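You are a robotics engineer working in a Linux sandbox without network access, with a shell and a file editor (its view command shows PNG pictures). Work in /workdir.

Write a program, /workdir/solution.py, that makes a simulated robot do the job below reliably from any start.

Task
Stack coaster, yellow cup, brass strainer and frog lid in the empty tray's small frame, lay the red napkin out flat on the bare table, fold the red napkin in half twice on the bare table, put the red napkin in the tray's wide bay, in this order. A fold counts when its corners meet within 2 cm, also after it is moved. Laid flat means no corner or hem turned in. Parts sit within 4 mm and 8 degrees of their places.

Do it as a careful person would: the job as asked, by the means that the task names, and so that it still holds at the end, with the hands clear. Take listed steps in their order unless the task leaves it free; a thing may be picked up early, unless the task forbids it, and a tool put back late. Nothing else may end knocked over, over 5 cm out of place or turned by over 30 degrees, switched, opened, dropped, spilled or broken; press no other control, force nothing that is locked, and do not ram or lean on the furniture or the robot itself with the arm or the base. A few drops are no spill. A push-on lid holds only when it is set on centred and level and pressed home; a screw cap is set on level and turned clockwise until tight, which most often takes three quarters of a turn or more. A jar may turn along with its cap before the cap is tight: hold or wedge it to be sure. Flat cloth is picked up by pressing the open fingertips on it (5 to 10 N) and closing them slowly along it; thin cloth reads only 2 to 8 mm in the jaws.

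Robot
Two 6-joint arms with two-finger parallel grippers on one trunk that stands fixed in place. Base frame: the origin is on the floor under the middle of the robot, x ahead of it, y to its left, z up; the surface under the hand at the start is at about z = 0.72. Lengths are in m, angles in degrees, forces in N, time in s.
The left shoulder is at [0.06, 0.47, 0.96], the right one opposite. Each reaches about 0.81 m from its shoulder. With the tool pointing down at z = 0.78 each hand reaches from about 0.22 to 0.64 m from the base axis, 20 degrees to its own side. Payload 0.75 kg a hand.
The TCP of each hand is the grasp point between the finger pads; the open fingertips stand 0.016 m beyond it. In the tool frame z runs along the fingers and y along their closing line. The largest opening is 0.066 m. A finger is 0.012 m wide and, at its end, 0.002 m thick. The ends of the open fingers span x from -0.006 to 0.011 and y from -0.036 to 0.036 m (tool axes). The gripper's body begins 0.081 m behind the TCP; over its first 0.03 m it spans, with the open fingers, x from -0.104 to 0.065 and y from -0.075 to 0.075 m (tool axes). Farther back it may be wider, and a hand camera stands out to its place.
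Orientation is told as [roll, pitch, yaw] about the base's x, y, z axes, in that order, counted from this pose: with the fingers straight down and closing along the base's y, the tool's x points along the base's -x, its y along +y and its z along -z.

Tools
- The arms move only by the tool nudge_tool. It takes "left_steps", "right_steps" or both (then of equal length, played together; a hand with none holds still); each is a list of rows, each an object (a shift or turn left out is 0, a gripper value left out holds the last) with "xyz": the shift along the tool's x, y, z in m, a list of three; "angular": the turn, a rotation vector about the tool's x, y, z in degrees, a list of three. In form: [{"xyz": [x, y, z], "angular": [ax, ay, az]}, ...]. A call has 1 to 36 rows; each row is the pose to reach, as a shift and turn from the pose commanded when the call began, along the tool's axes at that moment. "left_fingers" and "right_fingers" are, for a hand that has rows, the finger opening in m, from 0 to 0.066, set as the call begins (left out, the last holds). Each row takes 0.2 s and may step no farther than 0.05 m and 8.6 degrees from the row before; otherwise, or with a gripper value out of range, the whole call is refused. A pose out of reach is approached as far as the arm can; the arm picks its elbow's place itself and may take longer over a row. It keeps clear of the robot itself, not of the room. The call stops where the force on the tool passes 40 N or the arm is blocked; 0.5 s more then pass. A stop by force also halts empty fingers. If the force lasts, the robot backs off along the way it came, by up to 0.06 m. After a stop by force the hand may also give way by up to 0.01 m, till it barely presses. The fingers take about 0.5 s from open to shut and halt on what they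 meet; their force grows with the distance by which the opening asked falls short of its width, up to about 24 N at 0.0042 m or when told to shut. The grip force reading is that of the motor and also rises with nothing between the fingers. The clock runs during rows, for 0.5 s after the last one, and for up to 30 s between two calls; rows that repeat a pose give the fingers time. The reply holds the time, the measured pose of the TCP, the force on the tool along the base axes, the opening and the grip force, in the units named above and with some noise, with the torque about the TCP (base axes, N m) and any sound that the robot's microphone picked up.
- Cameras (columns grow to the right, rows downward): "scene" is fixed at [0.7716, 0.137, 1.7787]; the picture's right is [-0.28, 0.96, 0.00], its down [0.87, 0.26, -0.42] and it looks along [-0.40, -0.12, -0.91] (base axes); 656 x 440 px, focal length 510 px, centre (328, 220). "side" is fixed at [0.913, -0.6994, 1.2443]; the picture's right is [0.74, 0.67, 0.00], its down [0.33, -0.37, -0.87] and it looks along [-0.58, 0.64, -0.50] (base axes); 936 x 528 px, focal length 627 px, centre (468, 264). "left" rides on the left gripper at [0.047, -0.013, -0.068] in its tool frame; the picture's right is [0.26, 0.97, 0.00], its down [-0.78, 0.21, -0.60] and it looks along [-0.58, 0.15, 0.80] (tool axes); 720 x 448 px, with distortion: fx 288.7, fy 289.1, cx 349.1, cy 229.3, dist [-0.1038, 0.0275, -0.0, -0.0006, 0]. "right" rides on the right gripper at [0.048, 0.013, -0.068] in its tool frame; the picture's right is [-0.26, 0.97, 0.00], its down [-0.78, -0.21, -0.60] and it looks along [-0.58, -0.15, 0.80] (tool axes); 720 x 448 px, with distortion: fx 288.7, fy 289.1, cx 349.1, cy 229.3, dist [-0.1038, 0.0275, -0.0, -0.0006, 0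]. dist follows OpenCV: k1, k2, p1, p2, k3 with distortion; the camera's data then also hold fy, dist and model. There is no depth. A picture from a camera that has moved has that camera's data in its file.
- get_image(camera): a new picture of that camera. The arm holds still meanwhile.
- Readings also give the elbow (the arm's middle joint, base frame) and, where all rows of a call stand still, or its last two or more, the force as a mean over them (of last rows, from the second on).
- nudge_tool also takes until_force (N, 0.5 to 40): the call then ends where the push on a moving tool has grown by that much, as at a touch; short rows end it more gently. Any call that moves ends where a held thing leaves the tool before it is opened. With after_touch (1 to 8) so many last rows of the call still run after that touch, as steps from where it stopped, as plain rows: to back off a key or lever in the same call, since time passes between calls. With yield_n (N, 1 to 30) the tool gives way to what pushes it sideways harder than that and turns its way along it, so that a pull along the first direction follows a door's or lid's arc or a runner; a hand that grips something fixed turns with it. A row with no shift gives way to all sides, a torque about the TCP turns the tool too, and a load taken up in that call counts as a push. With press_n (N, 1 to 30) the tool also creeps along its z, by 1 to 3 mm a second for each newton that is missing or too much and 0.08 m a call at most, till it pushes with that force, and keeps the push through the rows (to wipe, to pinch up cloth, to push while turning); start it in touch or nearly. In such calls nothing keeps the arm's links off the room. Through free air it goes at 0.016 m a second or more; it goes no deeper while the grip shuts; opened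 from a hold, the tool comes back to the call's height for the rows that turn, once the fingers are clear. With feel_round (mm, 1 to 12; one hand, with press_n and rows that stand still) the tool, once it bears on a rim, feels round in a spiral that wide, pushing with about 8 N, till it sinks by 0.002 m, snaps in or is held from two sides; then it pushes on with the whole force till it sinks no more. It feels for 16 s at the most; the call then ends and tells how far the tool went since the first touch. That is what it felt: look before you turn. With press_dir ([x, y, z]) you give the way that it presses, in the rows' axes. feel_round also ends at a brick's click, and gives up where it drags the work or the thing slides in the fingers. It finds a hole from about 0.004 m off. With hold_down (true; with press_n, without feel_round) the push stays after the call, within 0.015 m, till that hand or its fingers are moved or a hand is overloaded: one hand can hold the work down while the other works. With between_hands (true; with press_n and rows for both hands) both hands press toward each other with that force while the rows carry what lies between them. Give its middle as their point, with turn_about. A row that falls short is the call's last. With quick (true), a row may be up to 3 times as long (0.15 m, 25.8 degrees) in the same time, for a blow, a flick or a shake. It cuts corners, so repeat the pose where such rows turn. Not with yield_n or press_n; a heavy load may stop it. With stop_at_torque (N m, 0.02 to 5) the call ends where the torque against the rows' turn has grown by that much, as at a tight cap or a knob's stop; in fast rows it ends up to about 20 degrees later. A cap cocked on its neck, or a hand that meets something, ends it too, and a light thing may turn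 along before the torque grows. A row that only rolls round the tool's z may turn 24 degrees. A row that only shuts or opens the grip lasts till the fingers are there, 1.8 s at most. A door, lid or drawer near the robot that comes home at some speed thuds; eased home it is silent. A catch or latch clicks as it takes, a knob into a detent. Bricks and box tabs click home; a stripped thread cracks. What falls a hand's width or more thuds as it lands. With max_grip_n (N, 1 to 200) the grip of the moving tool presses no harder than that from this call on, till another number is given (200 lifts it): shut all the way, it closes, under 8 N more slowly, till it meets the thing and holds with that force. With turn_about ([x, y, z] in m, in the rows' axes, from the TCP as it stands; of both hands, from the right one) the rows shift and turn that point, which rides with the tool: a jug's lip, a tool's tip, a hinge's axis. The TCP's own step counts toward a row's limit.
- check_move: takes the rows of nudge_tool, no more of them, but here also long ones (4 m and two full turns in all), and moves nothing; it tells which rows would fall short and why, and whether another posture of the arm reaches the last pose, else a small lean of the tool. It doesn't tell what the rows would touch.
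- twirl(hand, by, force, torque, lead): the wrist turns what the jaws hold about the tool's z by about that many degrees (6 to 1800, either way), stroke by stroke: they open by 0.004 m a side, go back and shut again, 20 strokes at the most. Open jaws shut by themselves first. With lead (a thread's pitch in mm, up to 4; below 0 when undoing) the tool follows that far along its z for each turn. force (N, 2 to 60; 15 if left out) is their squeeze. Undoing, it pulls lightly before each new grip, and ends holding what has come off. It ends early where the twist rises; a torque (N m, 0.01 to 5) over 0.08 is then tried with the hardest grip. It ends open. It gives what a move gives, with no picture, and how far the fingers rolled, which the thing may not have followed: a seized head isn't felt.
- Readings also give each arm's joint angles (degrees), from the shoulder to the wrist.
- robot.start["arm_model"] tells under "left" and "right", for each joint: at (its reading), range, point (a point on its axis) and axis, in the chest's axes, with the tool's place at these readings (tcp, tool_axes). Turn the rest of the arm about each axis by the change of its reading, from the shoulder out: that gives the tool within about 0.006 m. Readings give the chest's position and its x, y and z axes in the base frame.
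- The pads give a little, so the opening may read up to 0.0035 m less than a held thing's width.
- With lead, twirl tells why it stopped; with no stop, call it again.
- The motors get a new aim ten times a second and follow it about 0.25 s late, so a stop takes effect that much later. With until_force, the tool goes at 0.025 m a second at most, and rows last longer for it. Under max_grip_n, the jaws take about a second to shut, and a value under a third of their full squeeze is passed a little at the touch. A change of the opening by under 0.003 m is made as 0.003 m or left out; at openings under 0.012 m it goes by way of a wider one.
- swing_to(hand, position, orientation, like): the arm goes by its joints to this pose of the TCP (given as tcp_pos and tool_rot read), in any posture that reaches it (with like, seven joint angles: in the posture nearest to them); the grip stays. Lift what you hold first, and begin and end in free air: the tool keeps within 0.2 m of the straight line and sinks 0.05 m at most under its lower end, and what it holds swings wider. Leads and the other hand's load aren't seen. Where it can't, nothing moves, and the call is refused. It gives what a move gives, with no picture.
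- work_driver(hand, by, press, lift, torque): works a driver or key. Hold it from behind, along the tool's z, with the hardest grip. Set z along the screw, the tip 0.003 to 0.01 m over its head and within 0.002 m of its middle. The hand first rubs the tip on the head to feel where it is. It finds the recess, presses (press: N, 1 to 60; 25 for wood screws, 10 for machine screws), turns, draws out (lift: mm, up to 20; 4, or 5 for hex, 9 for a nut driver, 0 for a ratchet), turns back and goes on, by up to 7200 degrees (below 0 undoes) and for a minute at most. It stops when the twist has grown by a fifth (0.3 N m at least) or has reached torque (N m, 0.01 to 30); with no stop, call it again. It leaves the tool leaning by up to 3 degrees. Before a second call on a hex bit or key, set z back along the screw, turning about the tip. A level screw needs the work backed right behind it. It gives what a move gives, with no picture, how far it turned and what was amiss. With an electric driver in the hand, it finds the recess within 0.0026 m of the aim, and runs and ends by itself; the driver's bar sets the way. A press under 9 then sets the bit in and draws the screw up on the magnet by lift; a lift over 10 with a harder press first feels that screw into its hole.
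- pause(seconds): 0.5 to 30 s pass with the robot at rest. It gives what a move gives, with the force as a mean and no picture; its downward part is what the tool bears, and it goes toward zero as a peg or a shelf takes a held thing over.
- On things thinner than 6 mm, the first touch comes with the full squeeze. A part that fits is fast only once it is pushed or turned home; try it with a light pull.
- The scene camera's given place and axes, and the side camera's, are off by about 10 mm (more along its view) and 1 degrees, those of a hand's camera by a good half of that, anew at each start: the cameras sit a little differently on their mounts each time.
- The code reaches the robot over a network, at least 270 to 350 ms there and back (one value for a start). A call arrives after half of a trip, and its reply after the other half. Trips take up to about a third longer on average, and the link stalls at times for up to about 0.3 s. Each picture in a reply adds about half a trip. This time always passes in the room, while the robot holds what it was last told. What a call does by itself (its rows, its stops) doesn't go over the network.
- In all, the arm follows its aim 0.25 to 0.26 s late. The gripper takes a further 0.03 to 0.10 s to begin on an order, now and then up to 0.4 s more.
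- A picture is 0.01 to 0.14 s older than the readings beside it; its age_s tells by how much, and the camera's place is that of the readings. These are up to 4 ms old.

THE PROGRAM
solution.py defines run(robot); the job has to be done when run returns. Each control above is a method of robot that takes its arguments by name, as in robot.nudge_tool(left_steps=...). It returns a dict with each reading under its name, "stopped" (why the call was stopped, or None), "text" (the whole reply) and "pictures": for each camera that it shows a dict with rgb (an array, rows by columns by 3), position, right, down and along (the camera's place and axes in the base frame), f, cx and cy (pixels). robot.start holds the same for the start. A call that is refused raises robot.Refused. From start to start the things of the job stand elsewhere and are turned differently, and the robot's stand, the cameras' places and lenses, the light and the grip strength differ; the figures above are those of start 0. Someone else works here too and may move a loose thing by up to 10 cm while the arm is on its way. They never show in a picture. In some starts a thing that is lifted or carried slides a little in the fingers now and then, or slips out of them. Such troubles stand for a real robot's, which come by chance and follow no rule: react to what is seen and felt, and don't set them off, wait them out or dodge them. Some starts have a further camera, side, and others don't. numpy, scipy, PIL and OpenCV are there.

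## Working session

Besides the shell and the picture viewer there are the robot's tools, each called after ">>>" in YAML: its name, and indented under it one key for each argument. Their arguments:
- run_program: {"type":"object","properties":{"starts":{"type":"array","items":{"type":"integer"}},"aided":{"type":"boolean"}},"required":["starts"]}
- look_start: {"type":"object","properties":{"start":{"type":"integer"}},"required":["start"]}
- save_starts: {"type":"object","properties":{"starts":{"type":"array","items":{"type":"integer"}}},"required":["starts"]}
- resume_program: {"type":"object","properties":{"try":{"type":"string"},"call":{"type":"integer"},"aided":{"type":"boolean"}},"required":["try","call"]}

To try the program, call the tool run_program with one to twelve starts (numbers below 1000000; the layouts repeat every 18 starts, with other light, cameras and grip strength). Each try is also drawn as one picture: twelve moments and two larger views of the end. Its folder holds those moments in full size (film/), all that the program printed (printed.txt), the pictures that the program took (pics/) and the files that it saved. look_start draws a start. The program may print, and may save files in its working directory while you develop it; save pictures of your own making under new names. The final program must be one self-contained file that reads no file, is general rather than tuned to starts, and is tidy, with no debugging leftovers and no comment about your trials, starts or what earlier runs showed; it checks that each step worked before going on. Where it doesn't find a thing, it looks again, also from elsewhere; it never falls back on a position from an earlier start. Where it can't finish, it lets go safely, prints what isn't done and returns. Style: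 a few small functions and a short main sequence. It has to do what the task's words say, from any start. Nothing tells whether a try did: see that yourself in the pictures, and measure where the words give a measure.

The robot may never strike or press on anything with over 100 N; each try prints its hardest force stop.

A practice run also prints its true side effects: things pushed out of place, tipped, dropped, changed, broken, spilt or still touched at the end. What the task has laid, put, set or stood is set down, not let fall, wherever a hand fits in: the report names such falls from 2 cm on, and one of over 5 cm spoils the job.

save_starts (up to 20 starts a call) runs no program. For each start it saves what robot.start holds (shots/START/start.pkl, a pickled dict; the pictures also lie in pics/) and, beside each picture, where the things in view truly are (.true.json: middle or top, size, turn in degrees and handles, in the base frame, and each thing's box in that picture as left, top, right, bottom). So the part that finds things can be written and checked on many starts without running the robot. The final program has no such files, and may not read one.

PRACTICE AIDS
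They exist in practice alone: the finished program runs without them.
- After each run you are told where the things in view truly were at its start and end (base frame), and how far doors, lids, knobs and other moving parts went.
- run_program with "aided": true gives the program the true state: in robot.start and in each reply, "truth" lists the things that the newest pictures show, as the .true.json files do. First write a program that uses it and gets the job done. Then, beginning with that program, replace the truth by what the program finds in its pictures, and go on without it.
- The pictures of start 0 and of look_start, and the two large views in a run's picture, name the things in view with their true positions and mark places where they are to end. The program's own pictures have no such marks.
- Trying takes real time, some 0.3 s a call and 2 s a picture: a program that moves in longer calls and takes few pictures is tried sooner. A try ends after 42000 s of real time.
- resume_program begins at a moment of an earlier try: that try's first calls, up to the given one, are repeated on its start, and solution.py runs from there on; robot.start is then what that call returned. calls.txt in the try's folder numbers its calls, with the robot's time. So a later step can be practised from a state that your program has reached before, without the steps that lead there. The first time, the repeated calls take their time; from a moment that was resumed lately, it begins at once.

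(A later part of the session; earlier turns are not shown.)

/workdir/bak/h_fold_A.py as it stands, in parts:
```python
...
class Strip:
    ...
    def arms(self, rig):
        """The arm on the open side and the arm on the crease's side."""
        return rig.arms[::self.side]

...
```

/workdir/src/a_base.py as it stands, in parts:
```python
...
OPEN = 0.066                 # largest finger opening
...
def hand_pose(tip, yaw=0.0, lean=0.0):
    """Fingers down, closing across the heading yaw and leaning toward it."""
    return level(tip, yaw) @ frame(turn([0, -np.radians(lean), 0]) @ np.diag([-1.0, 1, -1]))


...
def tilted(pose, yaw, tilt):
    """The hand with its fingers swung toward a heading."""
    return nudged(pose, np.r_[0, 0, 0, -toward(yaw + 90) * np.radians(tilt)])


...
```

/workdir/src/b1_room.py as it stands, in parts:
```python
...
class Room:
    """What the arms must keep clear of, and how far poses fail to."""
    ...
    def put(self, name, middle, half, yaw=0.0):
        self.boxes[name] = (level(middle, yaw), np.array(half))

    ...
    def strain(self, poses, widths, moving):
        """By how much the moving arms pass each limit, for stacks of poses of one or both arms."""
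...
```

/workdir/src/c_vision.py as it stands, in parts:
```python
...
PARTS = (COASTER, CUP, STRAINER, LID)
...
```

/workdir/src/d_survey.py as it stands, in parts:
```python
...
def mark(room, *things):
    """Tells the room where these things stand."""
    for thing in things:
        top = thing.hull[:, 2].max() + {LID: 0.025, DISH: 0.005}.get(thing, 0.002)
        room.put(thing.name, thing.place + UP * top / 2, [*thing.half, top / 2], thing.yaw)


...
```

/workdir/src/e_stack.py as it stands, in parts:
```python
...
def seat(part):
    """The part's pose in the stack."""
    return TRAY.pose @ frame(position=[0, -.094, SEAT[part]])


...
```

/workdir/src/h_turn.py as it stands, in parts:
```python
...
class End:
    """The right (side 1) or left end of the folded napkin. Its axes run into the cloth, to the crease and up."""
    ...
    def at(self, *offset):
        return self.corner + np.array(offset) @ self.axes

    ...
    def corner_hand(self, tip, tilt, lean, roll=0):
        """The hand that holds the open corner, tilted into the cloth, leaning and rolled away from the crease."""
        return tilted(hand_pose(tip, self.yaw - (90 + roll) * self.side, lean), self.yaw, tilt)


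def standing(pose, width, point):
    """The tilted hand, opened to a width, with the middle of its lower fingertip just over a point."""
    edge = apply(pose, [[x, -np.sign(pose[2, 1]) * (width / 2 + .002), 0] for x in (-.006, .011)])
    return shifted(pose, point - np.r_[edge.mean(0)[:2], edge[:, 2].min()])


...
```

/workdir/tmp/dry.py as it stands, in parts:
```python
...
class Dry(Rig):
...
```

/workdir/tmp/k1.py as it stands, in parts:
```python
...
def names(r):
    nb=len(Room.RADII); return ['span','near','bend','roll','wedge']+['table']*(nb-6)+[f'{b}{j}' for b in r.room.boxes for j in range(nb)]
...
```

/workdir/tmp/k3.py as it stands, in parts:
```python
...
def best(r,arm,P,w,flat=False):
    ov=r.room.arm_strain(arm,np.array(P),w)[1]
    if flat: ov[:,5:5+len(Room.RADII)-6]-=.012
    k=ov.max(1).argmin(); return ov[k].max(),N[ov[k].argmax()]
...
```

```bash
cd /workdir && cat > tmp/u2.py <<'EOF'
from dry import *
def stations(vM,dv): return [(-.03,vM-dv,.03),(-.008,vM-dv,.014),(.024,vM-dv,.004),(.025,.05,.003),(.025,.02,.003)]
for n,side,cy,cx in ((0,1,-.11,.455),(3,1,-.06,.455),(15,1,-.06,.455),(9,1,-.21,.455),(16,1,-.2,.455),(11,1,-.02,.455),(2,1,-.09,.5),(12,1,-.07,.5),(0,-1,.02,.455),(9,-1,-.03,.455),(9,-1,-.015,.455),(9,-1,-.03,.49),(16,-1,.02,.455),(2,-1,.03,.5)):
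    r=Dry(n)
    for p in PARTS: p.put(seat(p)); mark(r.room,p)
    lifter,taker=r.arms[::side]; end=End([cx,cy],90*side,side); out=[]
    for h,ll in product((.05,),(20,)):
        vM=.108-h*h/.22; A=tilted(hand_pose(end.at(.025 if side>0 else .04,vM,h+.004),end.yaw+180,ll),end.yaw-90*side,35)
        O=list(product((57,53,49,45,41,37),(-30,-15,0,15,30),(0,15,30,45),np.arange(0,.031,.01)))
        B=np.array([[standing(end.corner_hand(end.corner,t,l,ro*k),OPEN,end.at(*s)) for s,k in zip(stations(vM,dv),(1,1,1,.5,0))] for t,l,ro,dv in O]).reshape(-1,4,4)
        s=r.room.strain({lifter:np.repeat(A[None],len(B),0),taker:B},{lifter:0,taker:OPEN},[taker]).max(1).reshape(-1,5).max(1)
        ok=sorted([(-o[0],abs(o[1]),o[2],round(o[3]*1000),o[1]) for o,x in zip(O,s) if x<.002]); best={}
        for o in ok: best.setdefault(o[3],f'dv{o[3]}: t{-o[0]} l{o[4]} r{o[2]}')
        print(n,side,cy,sorted(best.values()))
EOF
python3 tmp/u2.py
```

```text
0 1 -0.11 ['dv0: t57 l0 r30', 'dv10: t57 l0 r15', 'dv20: t57 l0 r0', 'dv30: t57 l0 r0']
3 1 -0.06 ['dv0: t53 l0 r30', 'dv10: t53 l0 r15', 'dv20: t53 l0 r15', 'dv30: t53 l0 r0']
15 1 -0.06 ['dv0: t53 l0 r30', 'dv10: t53 l0 r15', 'dv20: t53 l0 r15', 'dv30: t53 l0 r0']
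9 1 -0.21 ['dv0: t53 l0 r30', 'dv10: t53 l0 r15', 'dv20: t53 l0 r15', 'dv30: t53 l0 r0']
16 1 -0.2 ['dv0: t49 l0 r30', 'dv10: t49 l0 r15', 'dv20: t49 l0 r15', 'dv30: t49 l0 r0']
11 1 -0.02 ['dv0: t45 l-15 r15', 'dv10: t45 l0 r45', 'dv20: t45 l0 r30', 'dv30: t45 l0 r0']
2 1 -0.09 ['dv0: t57 l0 r30', 'dv10: t57 l0 r15', 'dv20: t57 l0 r0', 'dv30: t57 l0 r0']
12 1 -0.07 ['dv0: t53 l0 r30', 'dv10: t53 l0 r15', 'dv20: t53 l0 r15', 'dv30: t53 l0 r0']
0 -1 0.02 ['dv0: t57 l0 r30', 'dv10: t57 l0 r15', 'dv20: t57 l0 r0', 'dv30: t57 l0 r0']
9 -1 -0.03 []
9 -1 -0.015 []
9 -1 -0.03 []
16 -1 0.02 ['dv20: t57 l-15 r0', 'dv30: t57 l-15 r0']
2 -1 0.03 ['dv0: t57 l0 r15', 'dv10: t57 l0 r15', 'dv20: t57 l0 r0', 'dv30: t57 l0 r0']
```

```bash
cd /workdir && cat > tmp/u3.py <<'EOF'
from dry import *
def stations(vM,dv): return [(-.025,vM-dv,.03),(-.008,vM-dv,.014),(.024,vM-dv,.004),(.025,.05,.003),(.025,.02,.003)]
for n,side,cy,cx in ((9,-1,-.03,.455),(9,-1,-.015,.455),(9,-1,-.03,.48),(16,-1,.02,.455),(16,-1,0,.455)):
    r=Dry(n)
    for p in PARTS: p.put(seat(p)); mark(r.room,p)
    lifter,taker=r.arms[::side]; end=End([cx,cy],90*side,side); out=[]; nb=len(Room.RADII); names=['span','near','bend','roll','wedge']+['table']*(nb-6)+[f'{b}{j}' for b in r.room.boxes for j in range(nb)]+[f'arms{j}' for j in range(nb)]
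    h,ll=.05,20
    vM=.108-h*h/.22; A=tilted(hand_pose(end.at(.025 if side>0 else .04,vM,h+.004),end.yaw+180,ll),end.yaw-90*side,35)
    for dv in (0.005,.015):
        O=list(product((57,53,49,45,41,37),range(-45,46,5),(0,15,30,45)))
        B=np.array([[standing(end.corner_hand(end.corner,t,l,ro*k),OPEN,end.at(*s)) for s,k in zip(stations(vM,dv),(1,1,1,.5,0))] for t,l,ro in O]).reshape(-1,4,4)
        S=r.room.strain({lifter:np.repeat(A[None],len(B),0),taker:B},{lifter:0,taker:OPEN},[taker]).reshape(len(O),5,-1)
        for i in np.argsort(S.max((1,2)),kind='stable')[:3]: print(n,cy,cx,dv,O[i],[(names[s.argmax()],round(s.max()*1000)) for s in S[i]])
print({k:(v[0][:3,3],v[1]) for k,v in r.room.boxes.items()})
EOF
python3 tmp/u3.py
```

```text
9 -0.03 0.455 0.005 (37, 5, 45) [('lid10', 3), ('span', 0), ('arms2', 5), ('arms2', 1), ('span', 0)]
9 -0.03 0.455 0.005 (37, 5, 15) [('lid10', 7), ('span', 0), ('arms6', 6), ('arms2', 2), ('span', 0)]
9 -0.03 0.455 0.005 (41, 10, 30) [('lid10', 6), ('span', 0), ('arms4', 8), ('arms2', 3), ('span', 0)]
9 -0.03 0.455 0.015 (41, 10, 45) [('lid10', 4), ('span', 0), ('arms2', 4), ('arms2', 3), ('span', 0)]
9 -0.03 0.455 0.015 (37, 5, 45) [('lid10', 5), ('span', 0), ('arms2', 3), ('arms2', 1), ('span', 0)]
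9 -0.03 0.455 0.015 (37, 0, 0) [('lid10', 6), ('arms0', 2), ('arms0', 6), ('span', 0), ('span', 0)]
9 -0.015 0.455 0.005 (41, 15, 30) [('wedge', 8), ('wedge', 9), ('arms4', 11), ('arms2', 7), ('wedge', 8)]
9 -0.015 0.455 0.005 (37, 10, 45) [('lid10', 7), ('lid21', 11), ('arms2', 10), ('arms2', 5), ('span', 0)]
9 -0.015 0.455 0.005 (41, 10, 45) [('lid10', 9), ('lid21', 13), ('arms2', 7), ('arms2', 3), ('span', 0)]
9 -0.015 0.455 0.015 (41, 15, 45) [('lid10', 9), ('lid21', 10), ('arms2', 9), ('arms2', 7), ('wedge', 8)]
9 -0.015 0.455 0.015 (37, 15, 45) [('lid10', 4), ('lid21', 5), ('arms2', 12), ('arms2', 10), ('arms0', 3)]
9 -0.015 0.455 0.015 (37, 10, 45) [('lid10', 13), ('lid21', 1), ('arms2', 8), ('arms2', 5), ('span', 0)]
9 -0.03 0.48 0.005 (37, 5, 45) [('lid10', 5), ('span', 0), ('arms2', 5), ('arms2', 1), ('span', 3)]
9 -0.03 0.48 0.005 (41, 10, 45) [('lid10', 5), ('span', 0), ('arms2', 7), ('arms2', 3), ('span', 0)]
9 -0.03 0.48 0.005 (37, 5, 15) [('lid10', 7), ('span', 0), ('arms6', 6), ('arms2', 2), ('span', 3)]
9 -0.03 0.48 0.015 (41, 10, 45) [('lid10', 5), ('span', 0), ('arms2', 4), ('arms2', 3), ('span', 0)]
9 -0.03 0.48 0.015 (37, 5, 45) [('lid10', 5), ('span', 0), ('arms2', 3), ('arms2', 1), ('span', 3)]
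9 -0.03 0.48 0.015 (45, 15, 45) [('lid10', 4), ('span', 0), ('arms2', 6), ('arms2', 4), ('wedge', 4)]
16 0.02 0.455 0.005 (49, -20, 15) [('lid15', 3), ('span', 0), ('span', 0), ('span', 0), ('span', 3)]
16 0.02 0.455 0.005 (57, -20, 0) [('span', 0), ('span', 0), ('arms0', 4), ('span', 0), ('span', 0)]
16 0.02 0.455 0.005 (37, 0, 15) [('lid10', 4), ('span', 0), ('arms2', 2), ('span', 0), ('span', 0)]
16 0.02 0.455 0.015 (57, -20, 0) [('span', 0), ('span', 0), ('span', 0), ('span', 0), ('span', 0)]
16 0.02 0.455 0.015 (57, -15, 0) [('span', 0), ('span', 0), ('span', 0), ('span', 0), ('span', 0)]
16 0.02 0.455 0.015 (53, -20, 0) [('span', 0), ('span', 0), ('span', 0), ('span', 0), ('span', 0)]
16 0 0.455 0.005 (49, -15, 15) [('span', 0), ('span', 0), ('span', 0), ('span', 0), ('span', 0)]
16 0 0.455 0.005 (49, -10, 15) [('span', 0), ('span', 0), ('span', 0), ('span', 0), ('span', 0)]
16 0 0.455 0.005 (49, -10, 30) [('span', 0), ('span', 0), ('span', 0), ('span', 0), ('span', 0)]
16 0 0.455 0.015 (57, -15, 0) [('span', 0), ('span', 0), ('span', 0), ('span', 0), ('span', 0)]
16 0 0.455 0.015 (57, -15, 15) [('span', 0), ('span', 0), ('span', 0), ('span', 0), ('span', 0)]
16 0 0.455 0.015 (53, -15, 15) [('span', 0), ('span', 0), ('span', 0), ('span', 0), ('span', 0)]
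{'platform': (array([-0.04,  0.  ,  0.81]), array([0.218, 0.62 , 0.05 ])), 'tray': (array([0.335, 0.27 , 0.728]), array([0.095, 0.14 , 0.008])), 'dish': (array([ 0.447, -0.345,  0.732]), array([0.086, 0.086, 0.012])), 'crate': (array([0.679, 0.501, 0.875]), array([0.203, 0.203, 0.158])), 'coaster': (array([0.335, 0.176, 0.735]), array([0.04 , 0.027, 0.01 ])), 'cup': (array([0.335, 0.176, 0.766]), array([0.028, 0.028, 0.026])), 'strainer': (array([0.335, 0.176, 0.785]), array([0.026, 0.026, 0.017])), 'lid': (array([0.335, 0.176, 0.811]), array([0.026, 0.026, 0.017]))}
```

```bash
cd /workdir && sed -i 's/^for n,side,cy,cx in .*/for n,side,cy,cx,yaw in ((9,-1,-.05,.45,-102),(9,-1,-.04,.44,-97),(9,-1,-.03,.45,-102),(9,-1,-.04,.48,-102),(9,-1,-.05,.45,-90)):/; s/End(\[cx,cy\],90\*side,side)/End([cx,cy],yaw,side)/; s/for dv in (0.005,.015)/for dv in (.008,)/; $d' tmp/u3.py; python3 tmp/u3.py
```

```text
9 -0.05 0.45 0.008 (37, 5, 45) [('lid10', 3), ('span', 0), ('arms2', 5), ('arms2', 1), ('span', 5)]
9 -0.05 0.45 0.008 (37, 5, 15) [('lid10', 3), ('span', 0), ('arms6', 5), ('arms2', 2), ('span', 5)]
9 -0.05 0.45 0.008 (41, 10, 45) [('lid10', 5), ('span', 0), ('arms2', 6), ('arms2', 3), ('span', 0)]
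9 -0.04 0.44 0.008 (37, 5, 45) [('lid10', 6), ('span', 0), ('arms2', 5), ('arms2', 1), ('span', 0)]
9 -0.04 0.44 0.008 (41, 10, 45) [('lid21', 4), ('lid21', 1), ('arms2', 6), ('arms2', 3), ('span', 0)]
9 -0.04 0.44 0.008 (37, 5, 15) [('lid10', 7), ('span', 0), ('arms6', 5), ('arms2', 2), ('span', 0)]
9 -0.03 0.45 0.008 (37, 15, 45) [('lid10', 13), ('span', 0), ('arms2', 13), ('arms2', 10), ('arms0', 3)]
9 -0.03 0.45 0.008 (41, 20, 45) [('lid10', 13), ('arms4', 0), ('arms2', 15), ('arms2', 12), ('wedge', 6)]
9 -0.03 0.45 0.008 (37, 20, 30) [('lid10', 15), ('arms4', 2), ('arms4', 16), ('arms2', 14), ('arms0', 6)]
9 -0.04 0.48 0.008 (37, 10, 45) [('lid10', 9), ('span', 0), ('arms2', 9), ('arms2', 5), ('span', 3)]
9 -0.04 0.48 0.008 (41, 15, 45) [('lid10', 11), ('span', 0), ('arms2', 10), ('arms2', 7), ('arms0', 0)]
9 -0.04 0.48 0.008 (45, 20, 45) [('lid10', 12), ('span', 0), ('arms2', 11), ('arms2', 9), ('arms0', 1)]
9 -0.05 0.45 0.008 (49, 5, 30) [('span', 0), ('span', 0), ('span', 0), ('span', 0), ('span', 0)]
9 -0.05 0.45 0.008 (45, 0, 15) [('span', 0), ('span', 0), ('span', 0), ('span', 0), ('span', 0)]
9 -0.05 0.45 0.008 (45, 0, 30) [('span', 0), ('span', 0), ('span', 0), ('span', 0), ('span', 0)]
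```

```bash
cd /workdir && wc -l src/*.py dev/*.py && cat src/a_base.py src/b1_room.py
```

```text
   109 src/a_base.py
    90 src/b1_room.py
   257 src/b2_robot.py
   270 src/c_vision.py
   156 src/d_survey.py
   206 src/e_stack.py
   143 src/f_cloth.py
   113 src/g_lay.py
   209 src/h_fold.py
   172 src/h_turn.py
    29 src/i_main.py
    20 dev/cam.py
    17 dev/col.py
   102 dev/fit0.py
    58 dev/fit1.py
    72 dev/fit2.py
    21 dev/fric.py
   139 dev/hooks.py
    28 dev/kin.py
    63 dev/log1.py
    78 dev/log2.py
    86 dev/log3.py
    14 dev/pt.py
    28 dev/sfm.py
    42 dev/st.py
   125 dev/t1.py
     3 dev/var.py
    22 dev/x1.py
    12 dev/x10.py
    33 dev/x11.py
    14 dev/x12.py
    75 dev/x13.py
    22 dev/x14.py
    11 dev/x15.py
    18 dev/x2.py
    14 dev/x20.py
    19 dev/x21.py
    36 dev/x22.py
    33 dev/x23.py
    24 dev/x24.py
    35 dev/x25.py
    20 dev/x26.py
    14 dev/x27.py
     7 dev/x3.py
    23 dev/x30.py
    24 dev/x31.py
    43 dev/x32.py
    40 dev/x33.py
    43 dev/x34.py
    21 dev/x35.py
    93 dev/x36.py
    12 dev/x37.py
    50 dev/x38.py
    22 dev/x39.py
    13 dev/x4.py
    32 dev/x40.py
    47 dev/x41.py
    31 dev/x42.py
     7 dev/x43.py
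    18 dev/x44.py
    40 dev/x45.py
    28 dev/x46.py
    21 dev/x5.py
   116 dev/x6.py
    79 dev/x7.py
    19 dev/x8.py
    38 dev/x9.py
  3919 total
"""Stacks a guest tea set in its tray, then lays out, folds and stows the napkin.

The scene camera finds things and checks each step; the hand cameras calibrate the arms
and measure close up. A hand's pose is that of the point between its fingertips.
Lengths are in metres and angles in degrees unless a comment says otherwise.
"""
import copy
from collections import namedtuple
from contextlib import suppress
from functools import partial
from itertools import product

import cv2
import numpy as np
from scipy import ndimage
from scipy.optimize import least_squares
from scipy.spatial.transform import Rotation

TABLE = 0.72                 # height of the table top
TIP = 0.016                  # fingertips beyond the TCP
OPEN = 0.066                 # largest finger opening
UP = np.array([0.0, 0.0, 1.0])


class Trouble(Exception):
    """A step that could not be done."""


# ---------------------------------------------------------------- geometry

def turn(vector):
    """Rotation matrix of a rotation vector in radians."""
    return cv2.Rodrigues(np.asarray(vector, float))[0]


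def frame(rotation=np.eye(3), position=(0, 0, 0)):
    pose = np.eye(4)
    pose[:3, :3], pose[:3, 3] = rotation, position
    return pose


def level(position, yaw=0.0):
    return frame(turn(UP * np.radians(yaw)), position)


def hand_pose(tip, yaw=0.0, lean=0.0):
    """Fingers down, closing across the heading yaw and leaning toward it."""
    return level(tip, yaw) @ frame(turn([0, -np.radians(lean), 0]) @ np.diag([-1.0, 1, -1]))


def aimed(target, yaw, lean, away):
    """A hand pose at a distance from the target, which then shows clear of the fingers in its camera."""
    return hand_pose(target, yaw, lean) @ frame(position=[0.3 * away - 0.014, 0, -away])


def shifted(pose, by):
    return frame(position=by) @ pose


def nudged(pose, change):
    """The pose after a shift and a turn (radians) about its own origin."""
    return frame(turn(change[3:]) @ pose[:3, :3], pose[:3, 3] + change[:3])


def tilted(pose, yaw, tilt):
    """The hand with its fingers swung toward a heading."""
    return nudged(pose, np.r_[0, 0, 0, -toward(yaw + 90) * np.radians(tilt)])


def apply(pose, points):
    return np.asarray(points) @ pose[:3, :3].T + pose[:3, 3]


def gap(a, b):
    """Shift and rotation vector (radians) from pose a to pose b, in base axes."""
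    return b[:3, 3] - a[:3, 3], Rotation.from_matrix(b[:3, :3] @ a[:3, :3].T).as_rotvec()


def between(a, b, share):
    shift, spin = gap(a, b)
    return frame(turn(spin * share) @ a[:3, :3], a[:3, 3] + shift * share)


def norm(v):
    return np.linalg.norm(v, axis=-1)


def dot(a, b):
    return np.sum(a * b, axis=-1)


def unit(v):
    return v / (norm(v)[..., None] + 1e-12)


def heading(v):
    return np.degrees(np.arctan2(v[1], v[0]))


def toward(yaw):
    return np.array([np.cos(np.radians(yaw)), np.sin(np.radians(yaw)), 0.0])


def wrap(angle, period=360):
    return (angle + period / 2) % period - period / 2


def at_height(point, height):
    return np.array([point[0], point[1], TABLE + height])


# ---------------------------------------------------------------- keeping clear

def hand_balls():
    """Balls that enclose a hand, fingers first: x, y, z and radius in its frame, and the side it opens to."""
    fingers = [(0, side * r / 2, -back, r, side) for back, r in ((.03, .009), (.055, .015), (.08, .021))
               for side in (-1, 1)]
    rail = [(x, y, -.11, .017, 0) for x in (-.015, .015) for y in (-.06, -.03, 0, .03, .06)]
    camera = [(x, y, -.093, .016, 0) for x in (.04, .053) for y in (-.012, .012)]
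    rest = [(-.05, 0, -.125, .025, 0), (-.085, 0, -.125, .028, 0), (-.085, 0, -.15, .025, 0),
            (0, 0, -.15, .04, 0), (0, 0, -.19, .04, 0)]
    return np.array(fingers + rail + camera + rest)


class Room:
    """What the arms must keep clear of, and how far poses fail to."""

    BALLS = hand_balls()
    RADII = np.r_[BALLS[:, 3], [.04] * 5]
    MARGIN = 0.007

    def __init__(self):
        self.boxes, self.edge = {}, None
        self.put("platform", [-.04, 0, .81], [.218, .62, .05])

    def put(self, name, middle, half, yaw=0.0):
        self.boxes[name] = (level(middle, yaw), np.array(half))

    def top_near(self, point, radius):
        """The height of the tallest thing on the table within a radius of a point."""
        return max([TABLE] + [pose[2, 3] + half[2] for pose, half in self.boxes.values() if norm(
            np.maximum(np.abs((point - pose[:3, 3]) @ pose[:3, :2]) - half[:2], 0)) <= radius])

    def bare(self, points, margin):
        """Whether all points lie on the bare table, with a margin to its edge and to the things on it."""
        return all(point[0] > self.edge + margin and self.top_near(point, margin) == TABLE for point in points)

    def arm_strain(self, arm, poses, width):
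        """For a stack of poses: the centres of the arm's balls, and by how much each limit is passed."""
        elbow, wrist, angles = arm.posture(poses)
        local = self.BALLS[:, :3] + np.outer(self.BALLS[:, 4], [0, width / 2, 0])
        hand = np.einsum("nij,kj->nki", poses[:, :3, :3], local) + poses[:, None, :3, 3]
        balls = np.hstack([hand, wrist[:, None] + (elbow - wrist)[:, None] * np.linspace(0, 1, 5)[:, None]])
        span = norm(wrist - arm.shoulder)[:, None]
        down, aside = angles[:, 1:2] * np.cos(np.radians(angles[:, :1])), angles[:, 1:2] * np.sin(np.radians(angles[:, :1]))
        over = [span - 0.57, 0.2 - span, (np.abs(angles[:, 1:]) - [118, 162]) / 500, (29 - down - np.hypot(aside, 10)) / 500,
                (TABLE + self.MARGIN + self.RADII - balls[..., 2])[:, 6:]]
        for pose, half in self.boxes.values():
            beyond = np.abs((balls - pose[:3, 3]) @ pose[:3, :3]) - half
            over.append(self.RADII + self.MARGIN - norm(np.maximum(beyond, 0)) - np.minimum(beyond.max(-1), 0))
        return balls, np.hstack(over)

    def strain(self, poses, widths, moving):
        """By how much the moving arms pass each limit, for stacks of poses of one or both arms."""
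        parts = [self.arm_strain(arm, poses[arm], widths[arm]) for arm in poses]
        over = [part[1] for arm, part in zip(poses, parts) if arm in moving]
        if len(parts) == 2:
            apart = norm(parts[0][0][:, :, None] - parts[1][0][:, None]) - self.RADII - self.RADII[:, None]
            over.append((3 * self.MARGIN - apart.min(-1)) / 2)
        return np.maximum(np.hstack(over), 0)

    def ease(self, goals, widths, give, change=None):
        """Poses near the goals that pass no limit, the change that leads to them and the strain left.

        give tells, for each arm that may yield, how readily it does: the shift, then the turns
        about its heading, its closing line and the vertical.
        """
        scale = np.concatenate([np.r_[[g[0]] * 3, np.radians(g[1:])] for g in give.values()])
        last = np.zeros(len(scale)) if change is None else change
        change, probes = last, np.vstack([np.zeros(len(scale)), np.eye(len(scale)) * 0.01])

        def varied(changes):
            poses = {arm: np.repeat(goal[None], len(changes), 0) for arm, goal in goals.items()}
            for arm, part in zip(give, np.split(changes * scale, len(give), 1)):
                axes = level([0, 0, 0], heading(goals[arm][:3, 1]) - 90)[:3, :3]
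                tilt, spin = (Rotation.from_rotvec(part[:, 3:] * share @ axes.T) for share in ([1, 1, 0], [0, 0, 1]))
                poses[arm][:, :3, :3] = (spin * tilt).as_matrix() @ goals[arm][:3, :3]
                poses[arm][:, :3, 3] += part[:, :3]
            return poses

        for count in range(30):
            over = self.strain(varied(change + probes), widths, give) / 0.001
            slope = (over[1:] - over[0]) / 0.01
            step = np.linalg.solve(slope @ slope.T + np.eye(len(scale)), -slope @ over[0] - change + 0.5 * last)
            if norm(step) < 0.01:
                break
            change = change + step / max(1, norm(step) / (0.5 * 0.85 ** count))
        poses = varied(change[None])
        return {arm: poses[arm][0] for arm in give}, change, self.strain(poses, widths, give).max()
```

```bash
cd /workdir && cat src/b2_robot.py
```

```text
# ---------------------------------------------------------------- the robot

# How readily a hand yields, as Room.ease takes it.
FREE = (0.01, 15, 15, 15)    # empty, in the air
HELD = (0, 15, 20, 15)       # with cloth in its fingers
LEVEL = (0, 0, 15, 4)        # both fingertips at one height


class Arm:
    """Kinematics of one arm, with its lag and the errors that its readings do not show."""

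    JOINTS = [0, 1, 3, 4, 5, 6]
    # Spread of the errors: joint zeros (radians), base shift, camera shift and turn.
    SPREAD = np.array([.012, .008, .008, .04, .04, .05] + [.006] * 3 + [.004] * 3 + [.008] * 3)
    # How far friction lets each joint trail its command.
    PLAY = np.radians([.15, .65, .42, .1, .12, .1])

    def __init__(self, side, start):
        model, chest = start["arm_model"][side], np.array(start["chest position"])
        self.side = side
        self.zero = np.radians(model["at"])[self.JOINTS]
        self.limits = np.radians(model["range"])[self.JOINTS]
        self.points = np.array(model["point"])[self.JOINTS] + chest
        self.axes = unit(np.array(model["axis"])[self.JOINTS])
        tool = Rotation.from_matrix(np.array(model["tool_axes"]).T).as_matrix()
        self.tool = frame(tool, model["tcp"] + chest) @ frame(position=UP * TIP)
        self.shoulder = self.points[1]
        self.error, self.wood = np.zeros(len(self.SPREAD)), None
        self.floor = 0.0             # how high the fingertips seem to be when they touch the table
        self.note(start)
        self.play = np.zeros(6)
        self.take_stock()

    def note(self, reply):
        angles = Rotation.from_euler("xyz", reply[self.side + "_tool_rot"], degrees=True)
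        tcp = frame(angles.as_matrix() @ np.diag([-1.0, 1, -1]), reply[self.side + "_tcp_pos"])
        self.read = tcp @ frame(position=UP * TIP)
        self.joints = self.solve(self.read, np.radians(reply[self.side + "_joint angles"])[self.JOINTS])[0]
        self.width = reply[self.side + "_grip_width"]

    def take_stock(self):
        """Counts what the hand has missed so far as done, so that the next move makes up for it."""
        self.sent = self.chain(self.joints + self.play)[0]

    def chain(self, joints):
        """The hand's pose, and a point and the axis of each joint."""
        pose, points, axes = np.eye(4), [], []
        for point, axis, angle in zip(self.points, self.axes, joints - self.zero):
            points.append(apply(pose, point))
            axes.append(pose[:3, :3] @ axis)
            spin = turn(axis * angle)
            pose = pose @ frame(spin, point - spin @ point)
        return pose @ self.tool, np.array(points), np.array(axes)

    def solve(self, pose, joints):
        """Joint angles near the given ones for a pose, and how far they miss it."""
        for _ in range(25):
            now, points, axes = self.chain(joints)
            miss = np.concatenate(gap(now, pose))
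            if norm(miss) < 2e-5:
                break
            slope = np.hstack([np.cross(axes, now[:3, 3] - points), axes]).T
            step = slope.T @ np.linalg.solve(slope @ slope.T + 1e-4 * np.eye(6), miss)
            joints = np.clip(joints + step / max(1, 2 * norm(step)), *self.limits.T)
        return joints, norm(miss)

    def posture(self, poses):
        """For a stack of hand poses: elbows, wrists, and the wrist's swing, bend and roll in degrees."""
        fingers = poses[:, :3, 2]
        wrist = poses[:, :3, 3] - 0.216 * fingers
        span = norm(wrist - self.shoulder)[:, None]
        out = (wrist - self.shoulder) / span
        hinge = unit(np.cross(UP, out))
        along = (span ** 2 + 0.306 ** 2 - 0.3 ** 2) / (2 * span)
        elbow = self.shoulder + out * along + np.cross(out, hinge) * np.sqrt(np.maximum(0.306 ** 2 - along ** 2, 0))
        fore = unit(wrist - elbow)
        axis = unit(np.cross(fore, fingers))
        swing, roll, flat = (np.arctan2(dot(np.cross(a, b), about), dot(a, b)) for a, b, about in (
            (hinge, axis, fore), (axis, poses[:, :3, 1], fingers), (hinge, poses[:, :3, 1], fingers)))
        bend = np.arccos(np.clip(dot(fore, fingers), -1, 1))
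        return elbow, wrist, np.degrees([swing, bend, flat + wrap(roll - flat, 2 * np.pi)]).T

    def halfway(self, a, b):
        """A pose between two, on the way round that the wrist can roll."""
        outward = np.array([heading(pose[:3, 3] - self.shoulder) for pose in (a, b)])
        first, last = outward + wrap([heading(pose[:3, 1]) - 90 for pose in (a, b)] - outward)
        half = np.r_[0, 0, 0, UP * np.radians(last - first) / 2]
        return between(nudged(a, half), nudged(b, -half), 0.5)

    def true_pose(self, joints, error):
        return shifted(self.chain(joints + error[:6])[0], error[6:9])

    @property
    def pose(self):
        return self.true_pose(self.joints, self.error)

    @property
    def tip(self):
        return self.pose[:3, 3]

    def pressing(self, force):
        """The options that make a call press straight down."""
        return {"press_n": force, "press_dir": (-self.pose[2, :3]).tolist()}

    def outline(self):
        """Centres and radii of balls that cover the whole arm."""
        elbow, wrist, _ = self.posture(self.pose[None])
        links = np.vstack([np.linspace(wrist[0], elbow[0], 12), np.linspace(elbow[0], self.shoulder, 10)])
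        hand = Room.BALLS[:, :3] + np.outer(Room.BALLS[:, 4], [0, self.width / 2, 0])
        tips = [(0, side * self.width / 2, -back) for side in (-1, 1) for back in (.005, .017, .042)]
        return (np.vstack([apply(self.pose, np.vstack([hand, tips])), links]),
                np.r_[Room.BALLS[:, 3], [.005, .007, .012] * 2, [.03] * 12, [.045] * 10])

    def lead(self, poses):
        """Commands that take the hand truly through the poses, each with the joints' share of play."""
        joints, anchor, play, last, out = self.joints, self.joints, self.play, self.sent, []
        for pose in poses:
            joints = self.solve(shifted(pose, -self.error[6:9]), joints + self.error[:6])[0] - self.error[:6]
            moved = np.abs(joints - anchor) > 0.001
            play = np.where(moved, self.PLAY * np.sign(joints - anchor), play)
            anchor = np.where(moved, joints, anchor)
            command = self.chain(anchor + play)[0]
            shift, spin = gap(last, command)
            last = between(last, command, 1 / max(1, norm(shift) / 0.046, norm(spin) / 0.11))
            out.append((last, play))
        return out

    def row(self, command):
        """The step from the last command to this one, as nudge_tool takes it."""
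        step = frame(position=UP * TIP) @ np.linalg.inv(self.sent) @ command @ frame(position=-UP * TIP)
        return {"xyz": step[:3, 3].tolist(),
                "angular": Rotation.from_matrix(step[:3, :3]).as_rotvec(degrees=True).tolist()}


class Rig:
    """Both arms and the cameras."""

    def __init__(self, robot):
        self.robot = robot
        self.left, self.right = Arm("left", robot.start), Arm("right", robot.start)
        self.arms = (self.left, self.right)
        self.room, self.stand = Room(), Stand()

    def look(self, arm=None):
        """A new picture from a hand's camera, or else from the scene camera."""
        mount = arm or self.stand
        picture = self.robot.get_image(camera=mount.side)["pictures"][mount.side]
        return View(picture, mount, [other for other in self.arms if other is not arm])

    def ease(self, stations, give, grip=None, alone=False):
        """The stations, changed so as to keep clear and in reach, and the worst strain that is left."""
        eased, change, worst = [], None, 0.0
        widths = {arm: arm.width if grip is None or arm not in stations[0] else grip for arm in self.arms}
        for goals in stations:
            others = {} if alone else now(self.arms)
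            poses, change, strain = self.room.ease({**others, **goals}, widths, {arm: give for arm in goals}, change)
            eased.append(poses)
            worst = max(worst, strain)
        return eased, worst

    def steer(self, *stations, give=HELD, **options):
        """A move on which the hands turn aside as far as they must, and pass by a station that stops them."""
        way = fill([now(stations[0]), *stations], 0.04, 12)
        way, strain = self.ease(way, give, options.get("grip"))
        if strain > Room.MARGIN:
            raise Trouble("no clear way for the arms")
        for attempt in range(3):
            if self.move(*way, **options):
                return True
            reached = np.argmin([sum(norm(arm.tip - goal[:3, 3]) for arm, goal in goals.items()) for goals in way])
            way = way[reached + 2:] or way[-1:]
        return False

    def travel(self, goals, over=0.13, give=FREE, speed=0.17, **options):
        """Takes the hands up to a height over the table, across and down to their goals."""
        def raised(pose):
            return shifted(pose, UP * max(0, TABLE + over - pose[2, 3]))

        first, last = ({arm: raised(poses[arm]) for arm in goals} for poses in (now(goals), goals))
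        halfway = {arm: arm.halfway(first[arm], last[arm]) for arm in goals}
        return self.steer(first, halfway, last, goals, give=give, speed=speed, **options)

    def move(self, *stations, speed=0.14, grip=None, free=True, **options):
        """Takes the hands through stations, each a pose for every moving arm. True unless stopped.

        What a free move misses, the next one makes up for; not so where a touch may hold it back.
        """
        arms = list(stations[0])
        dense = fill([now(arms), *stations], 0.2 * speed, 5.0)
        plans = {arm: arm.lead([station[arm] for station in dense]) for arm in arms}
        for first in range(0, len(dense), 27):
            part = {arm: plan[first:first + 27] for arm, plan in plans.items()}
            if not self.send({arm: [arm.row(pose) for pose, _ in plan] for arm, plan in part.items()}, grip, options):
                return False
            for arm, plan in part.items():
                arm.sent, arm.play = plan[-1]
        for arm in arms:
            if free:
                arm.take_stock()
        return True

    def send(self, rows, grip, options):
        call = dict(options)
        for arm in rows:
            call[arm.side + "_steps"] = rows[arm]
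            if grip is not None:
                call[arm.side + "_fingers"] = float(grip)
        try:
            reply = self.robot.nudge_tool(**call)
        except self.robot.Refused as refusal:
            raise Trouble(f"a move was refused ({refusal})")
        short = bool(reply["stopped"]) or "out of reach" in reply["text"]
        for arm in self.arms:
            arm.note(reply)
            if reply["stopped"] or (arm in rows and (short or "press_n" in options)):
                arm.take_stock()
        return not short

    def lower(self, goals, hover=0.005, within=0.0012, point=(0, 0, 0)):
        """Stops over the goals to correct what a point of the hand misses, then goes down. False if held up."""
        def off(arm):
            return norm(apply(arm.pose - goals[arm], point)[:2]) > within

        if not self.move(lifted(goals, hover), speed=0.045):
            return False
        for _ in range(4):
            if arms := list(filter(off, goals)):
                self.move({arm: shifted(goals[arm], UP * (arm.tip[2] - goals[arm][2, 3] - .0005)) for arm in arms})
        return self.move(goals, speed=0.02, free=False) and all(arm.tip[2] < goals[arm][2, 3] + .004 for arm in goals)

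    def stay(self, arms, rows=1, grip=None, **options):
        self.send({arm: [{"xyz": [0, 0, 0]}] * rows for arm in arms}, grip, options)
        for arm in arms:
            arm.take_stock()

    def press(self, arm, force, rows, grip=None, **options):
        self.stay([arm], rows, grip, **arm.pressing(force), **options)


def now(arms):
    return {arm: arm.pose for arm in arms}


def lifted(poses, height):
    return {arm: shifted(pose, UP * height) for arm, pose in poses.items()}


def fill(stations, shift, spin):
    """The stations after the first, with more between them so that no step exceeds shift or spin."""
    dense = []
    for last, goals in zip(stations, stations[1:]):
        gaps = [gap(last[arm], goals[arm]) for arm in goals]
        count = max(1, int(np.ceil(max(max(norm(s) / shift, np.degrees(norm(r)) / spin) for s, r in gaps))))
        dense += [{arm: between(last[arm], goals[arm], (k + 1) / count) for arm in goals} for k in range(count)]
    return dense
```

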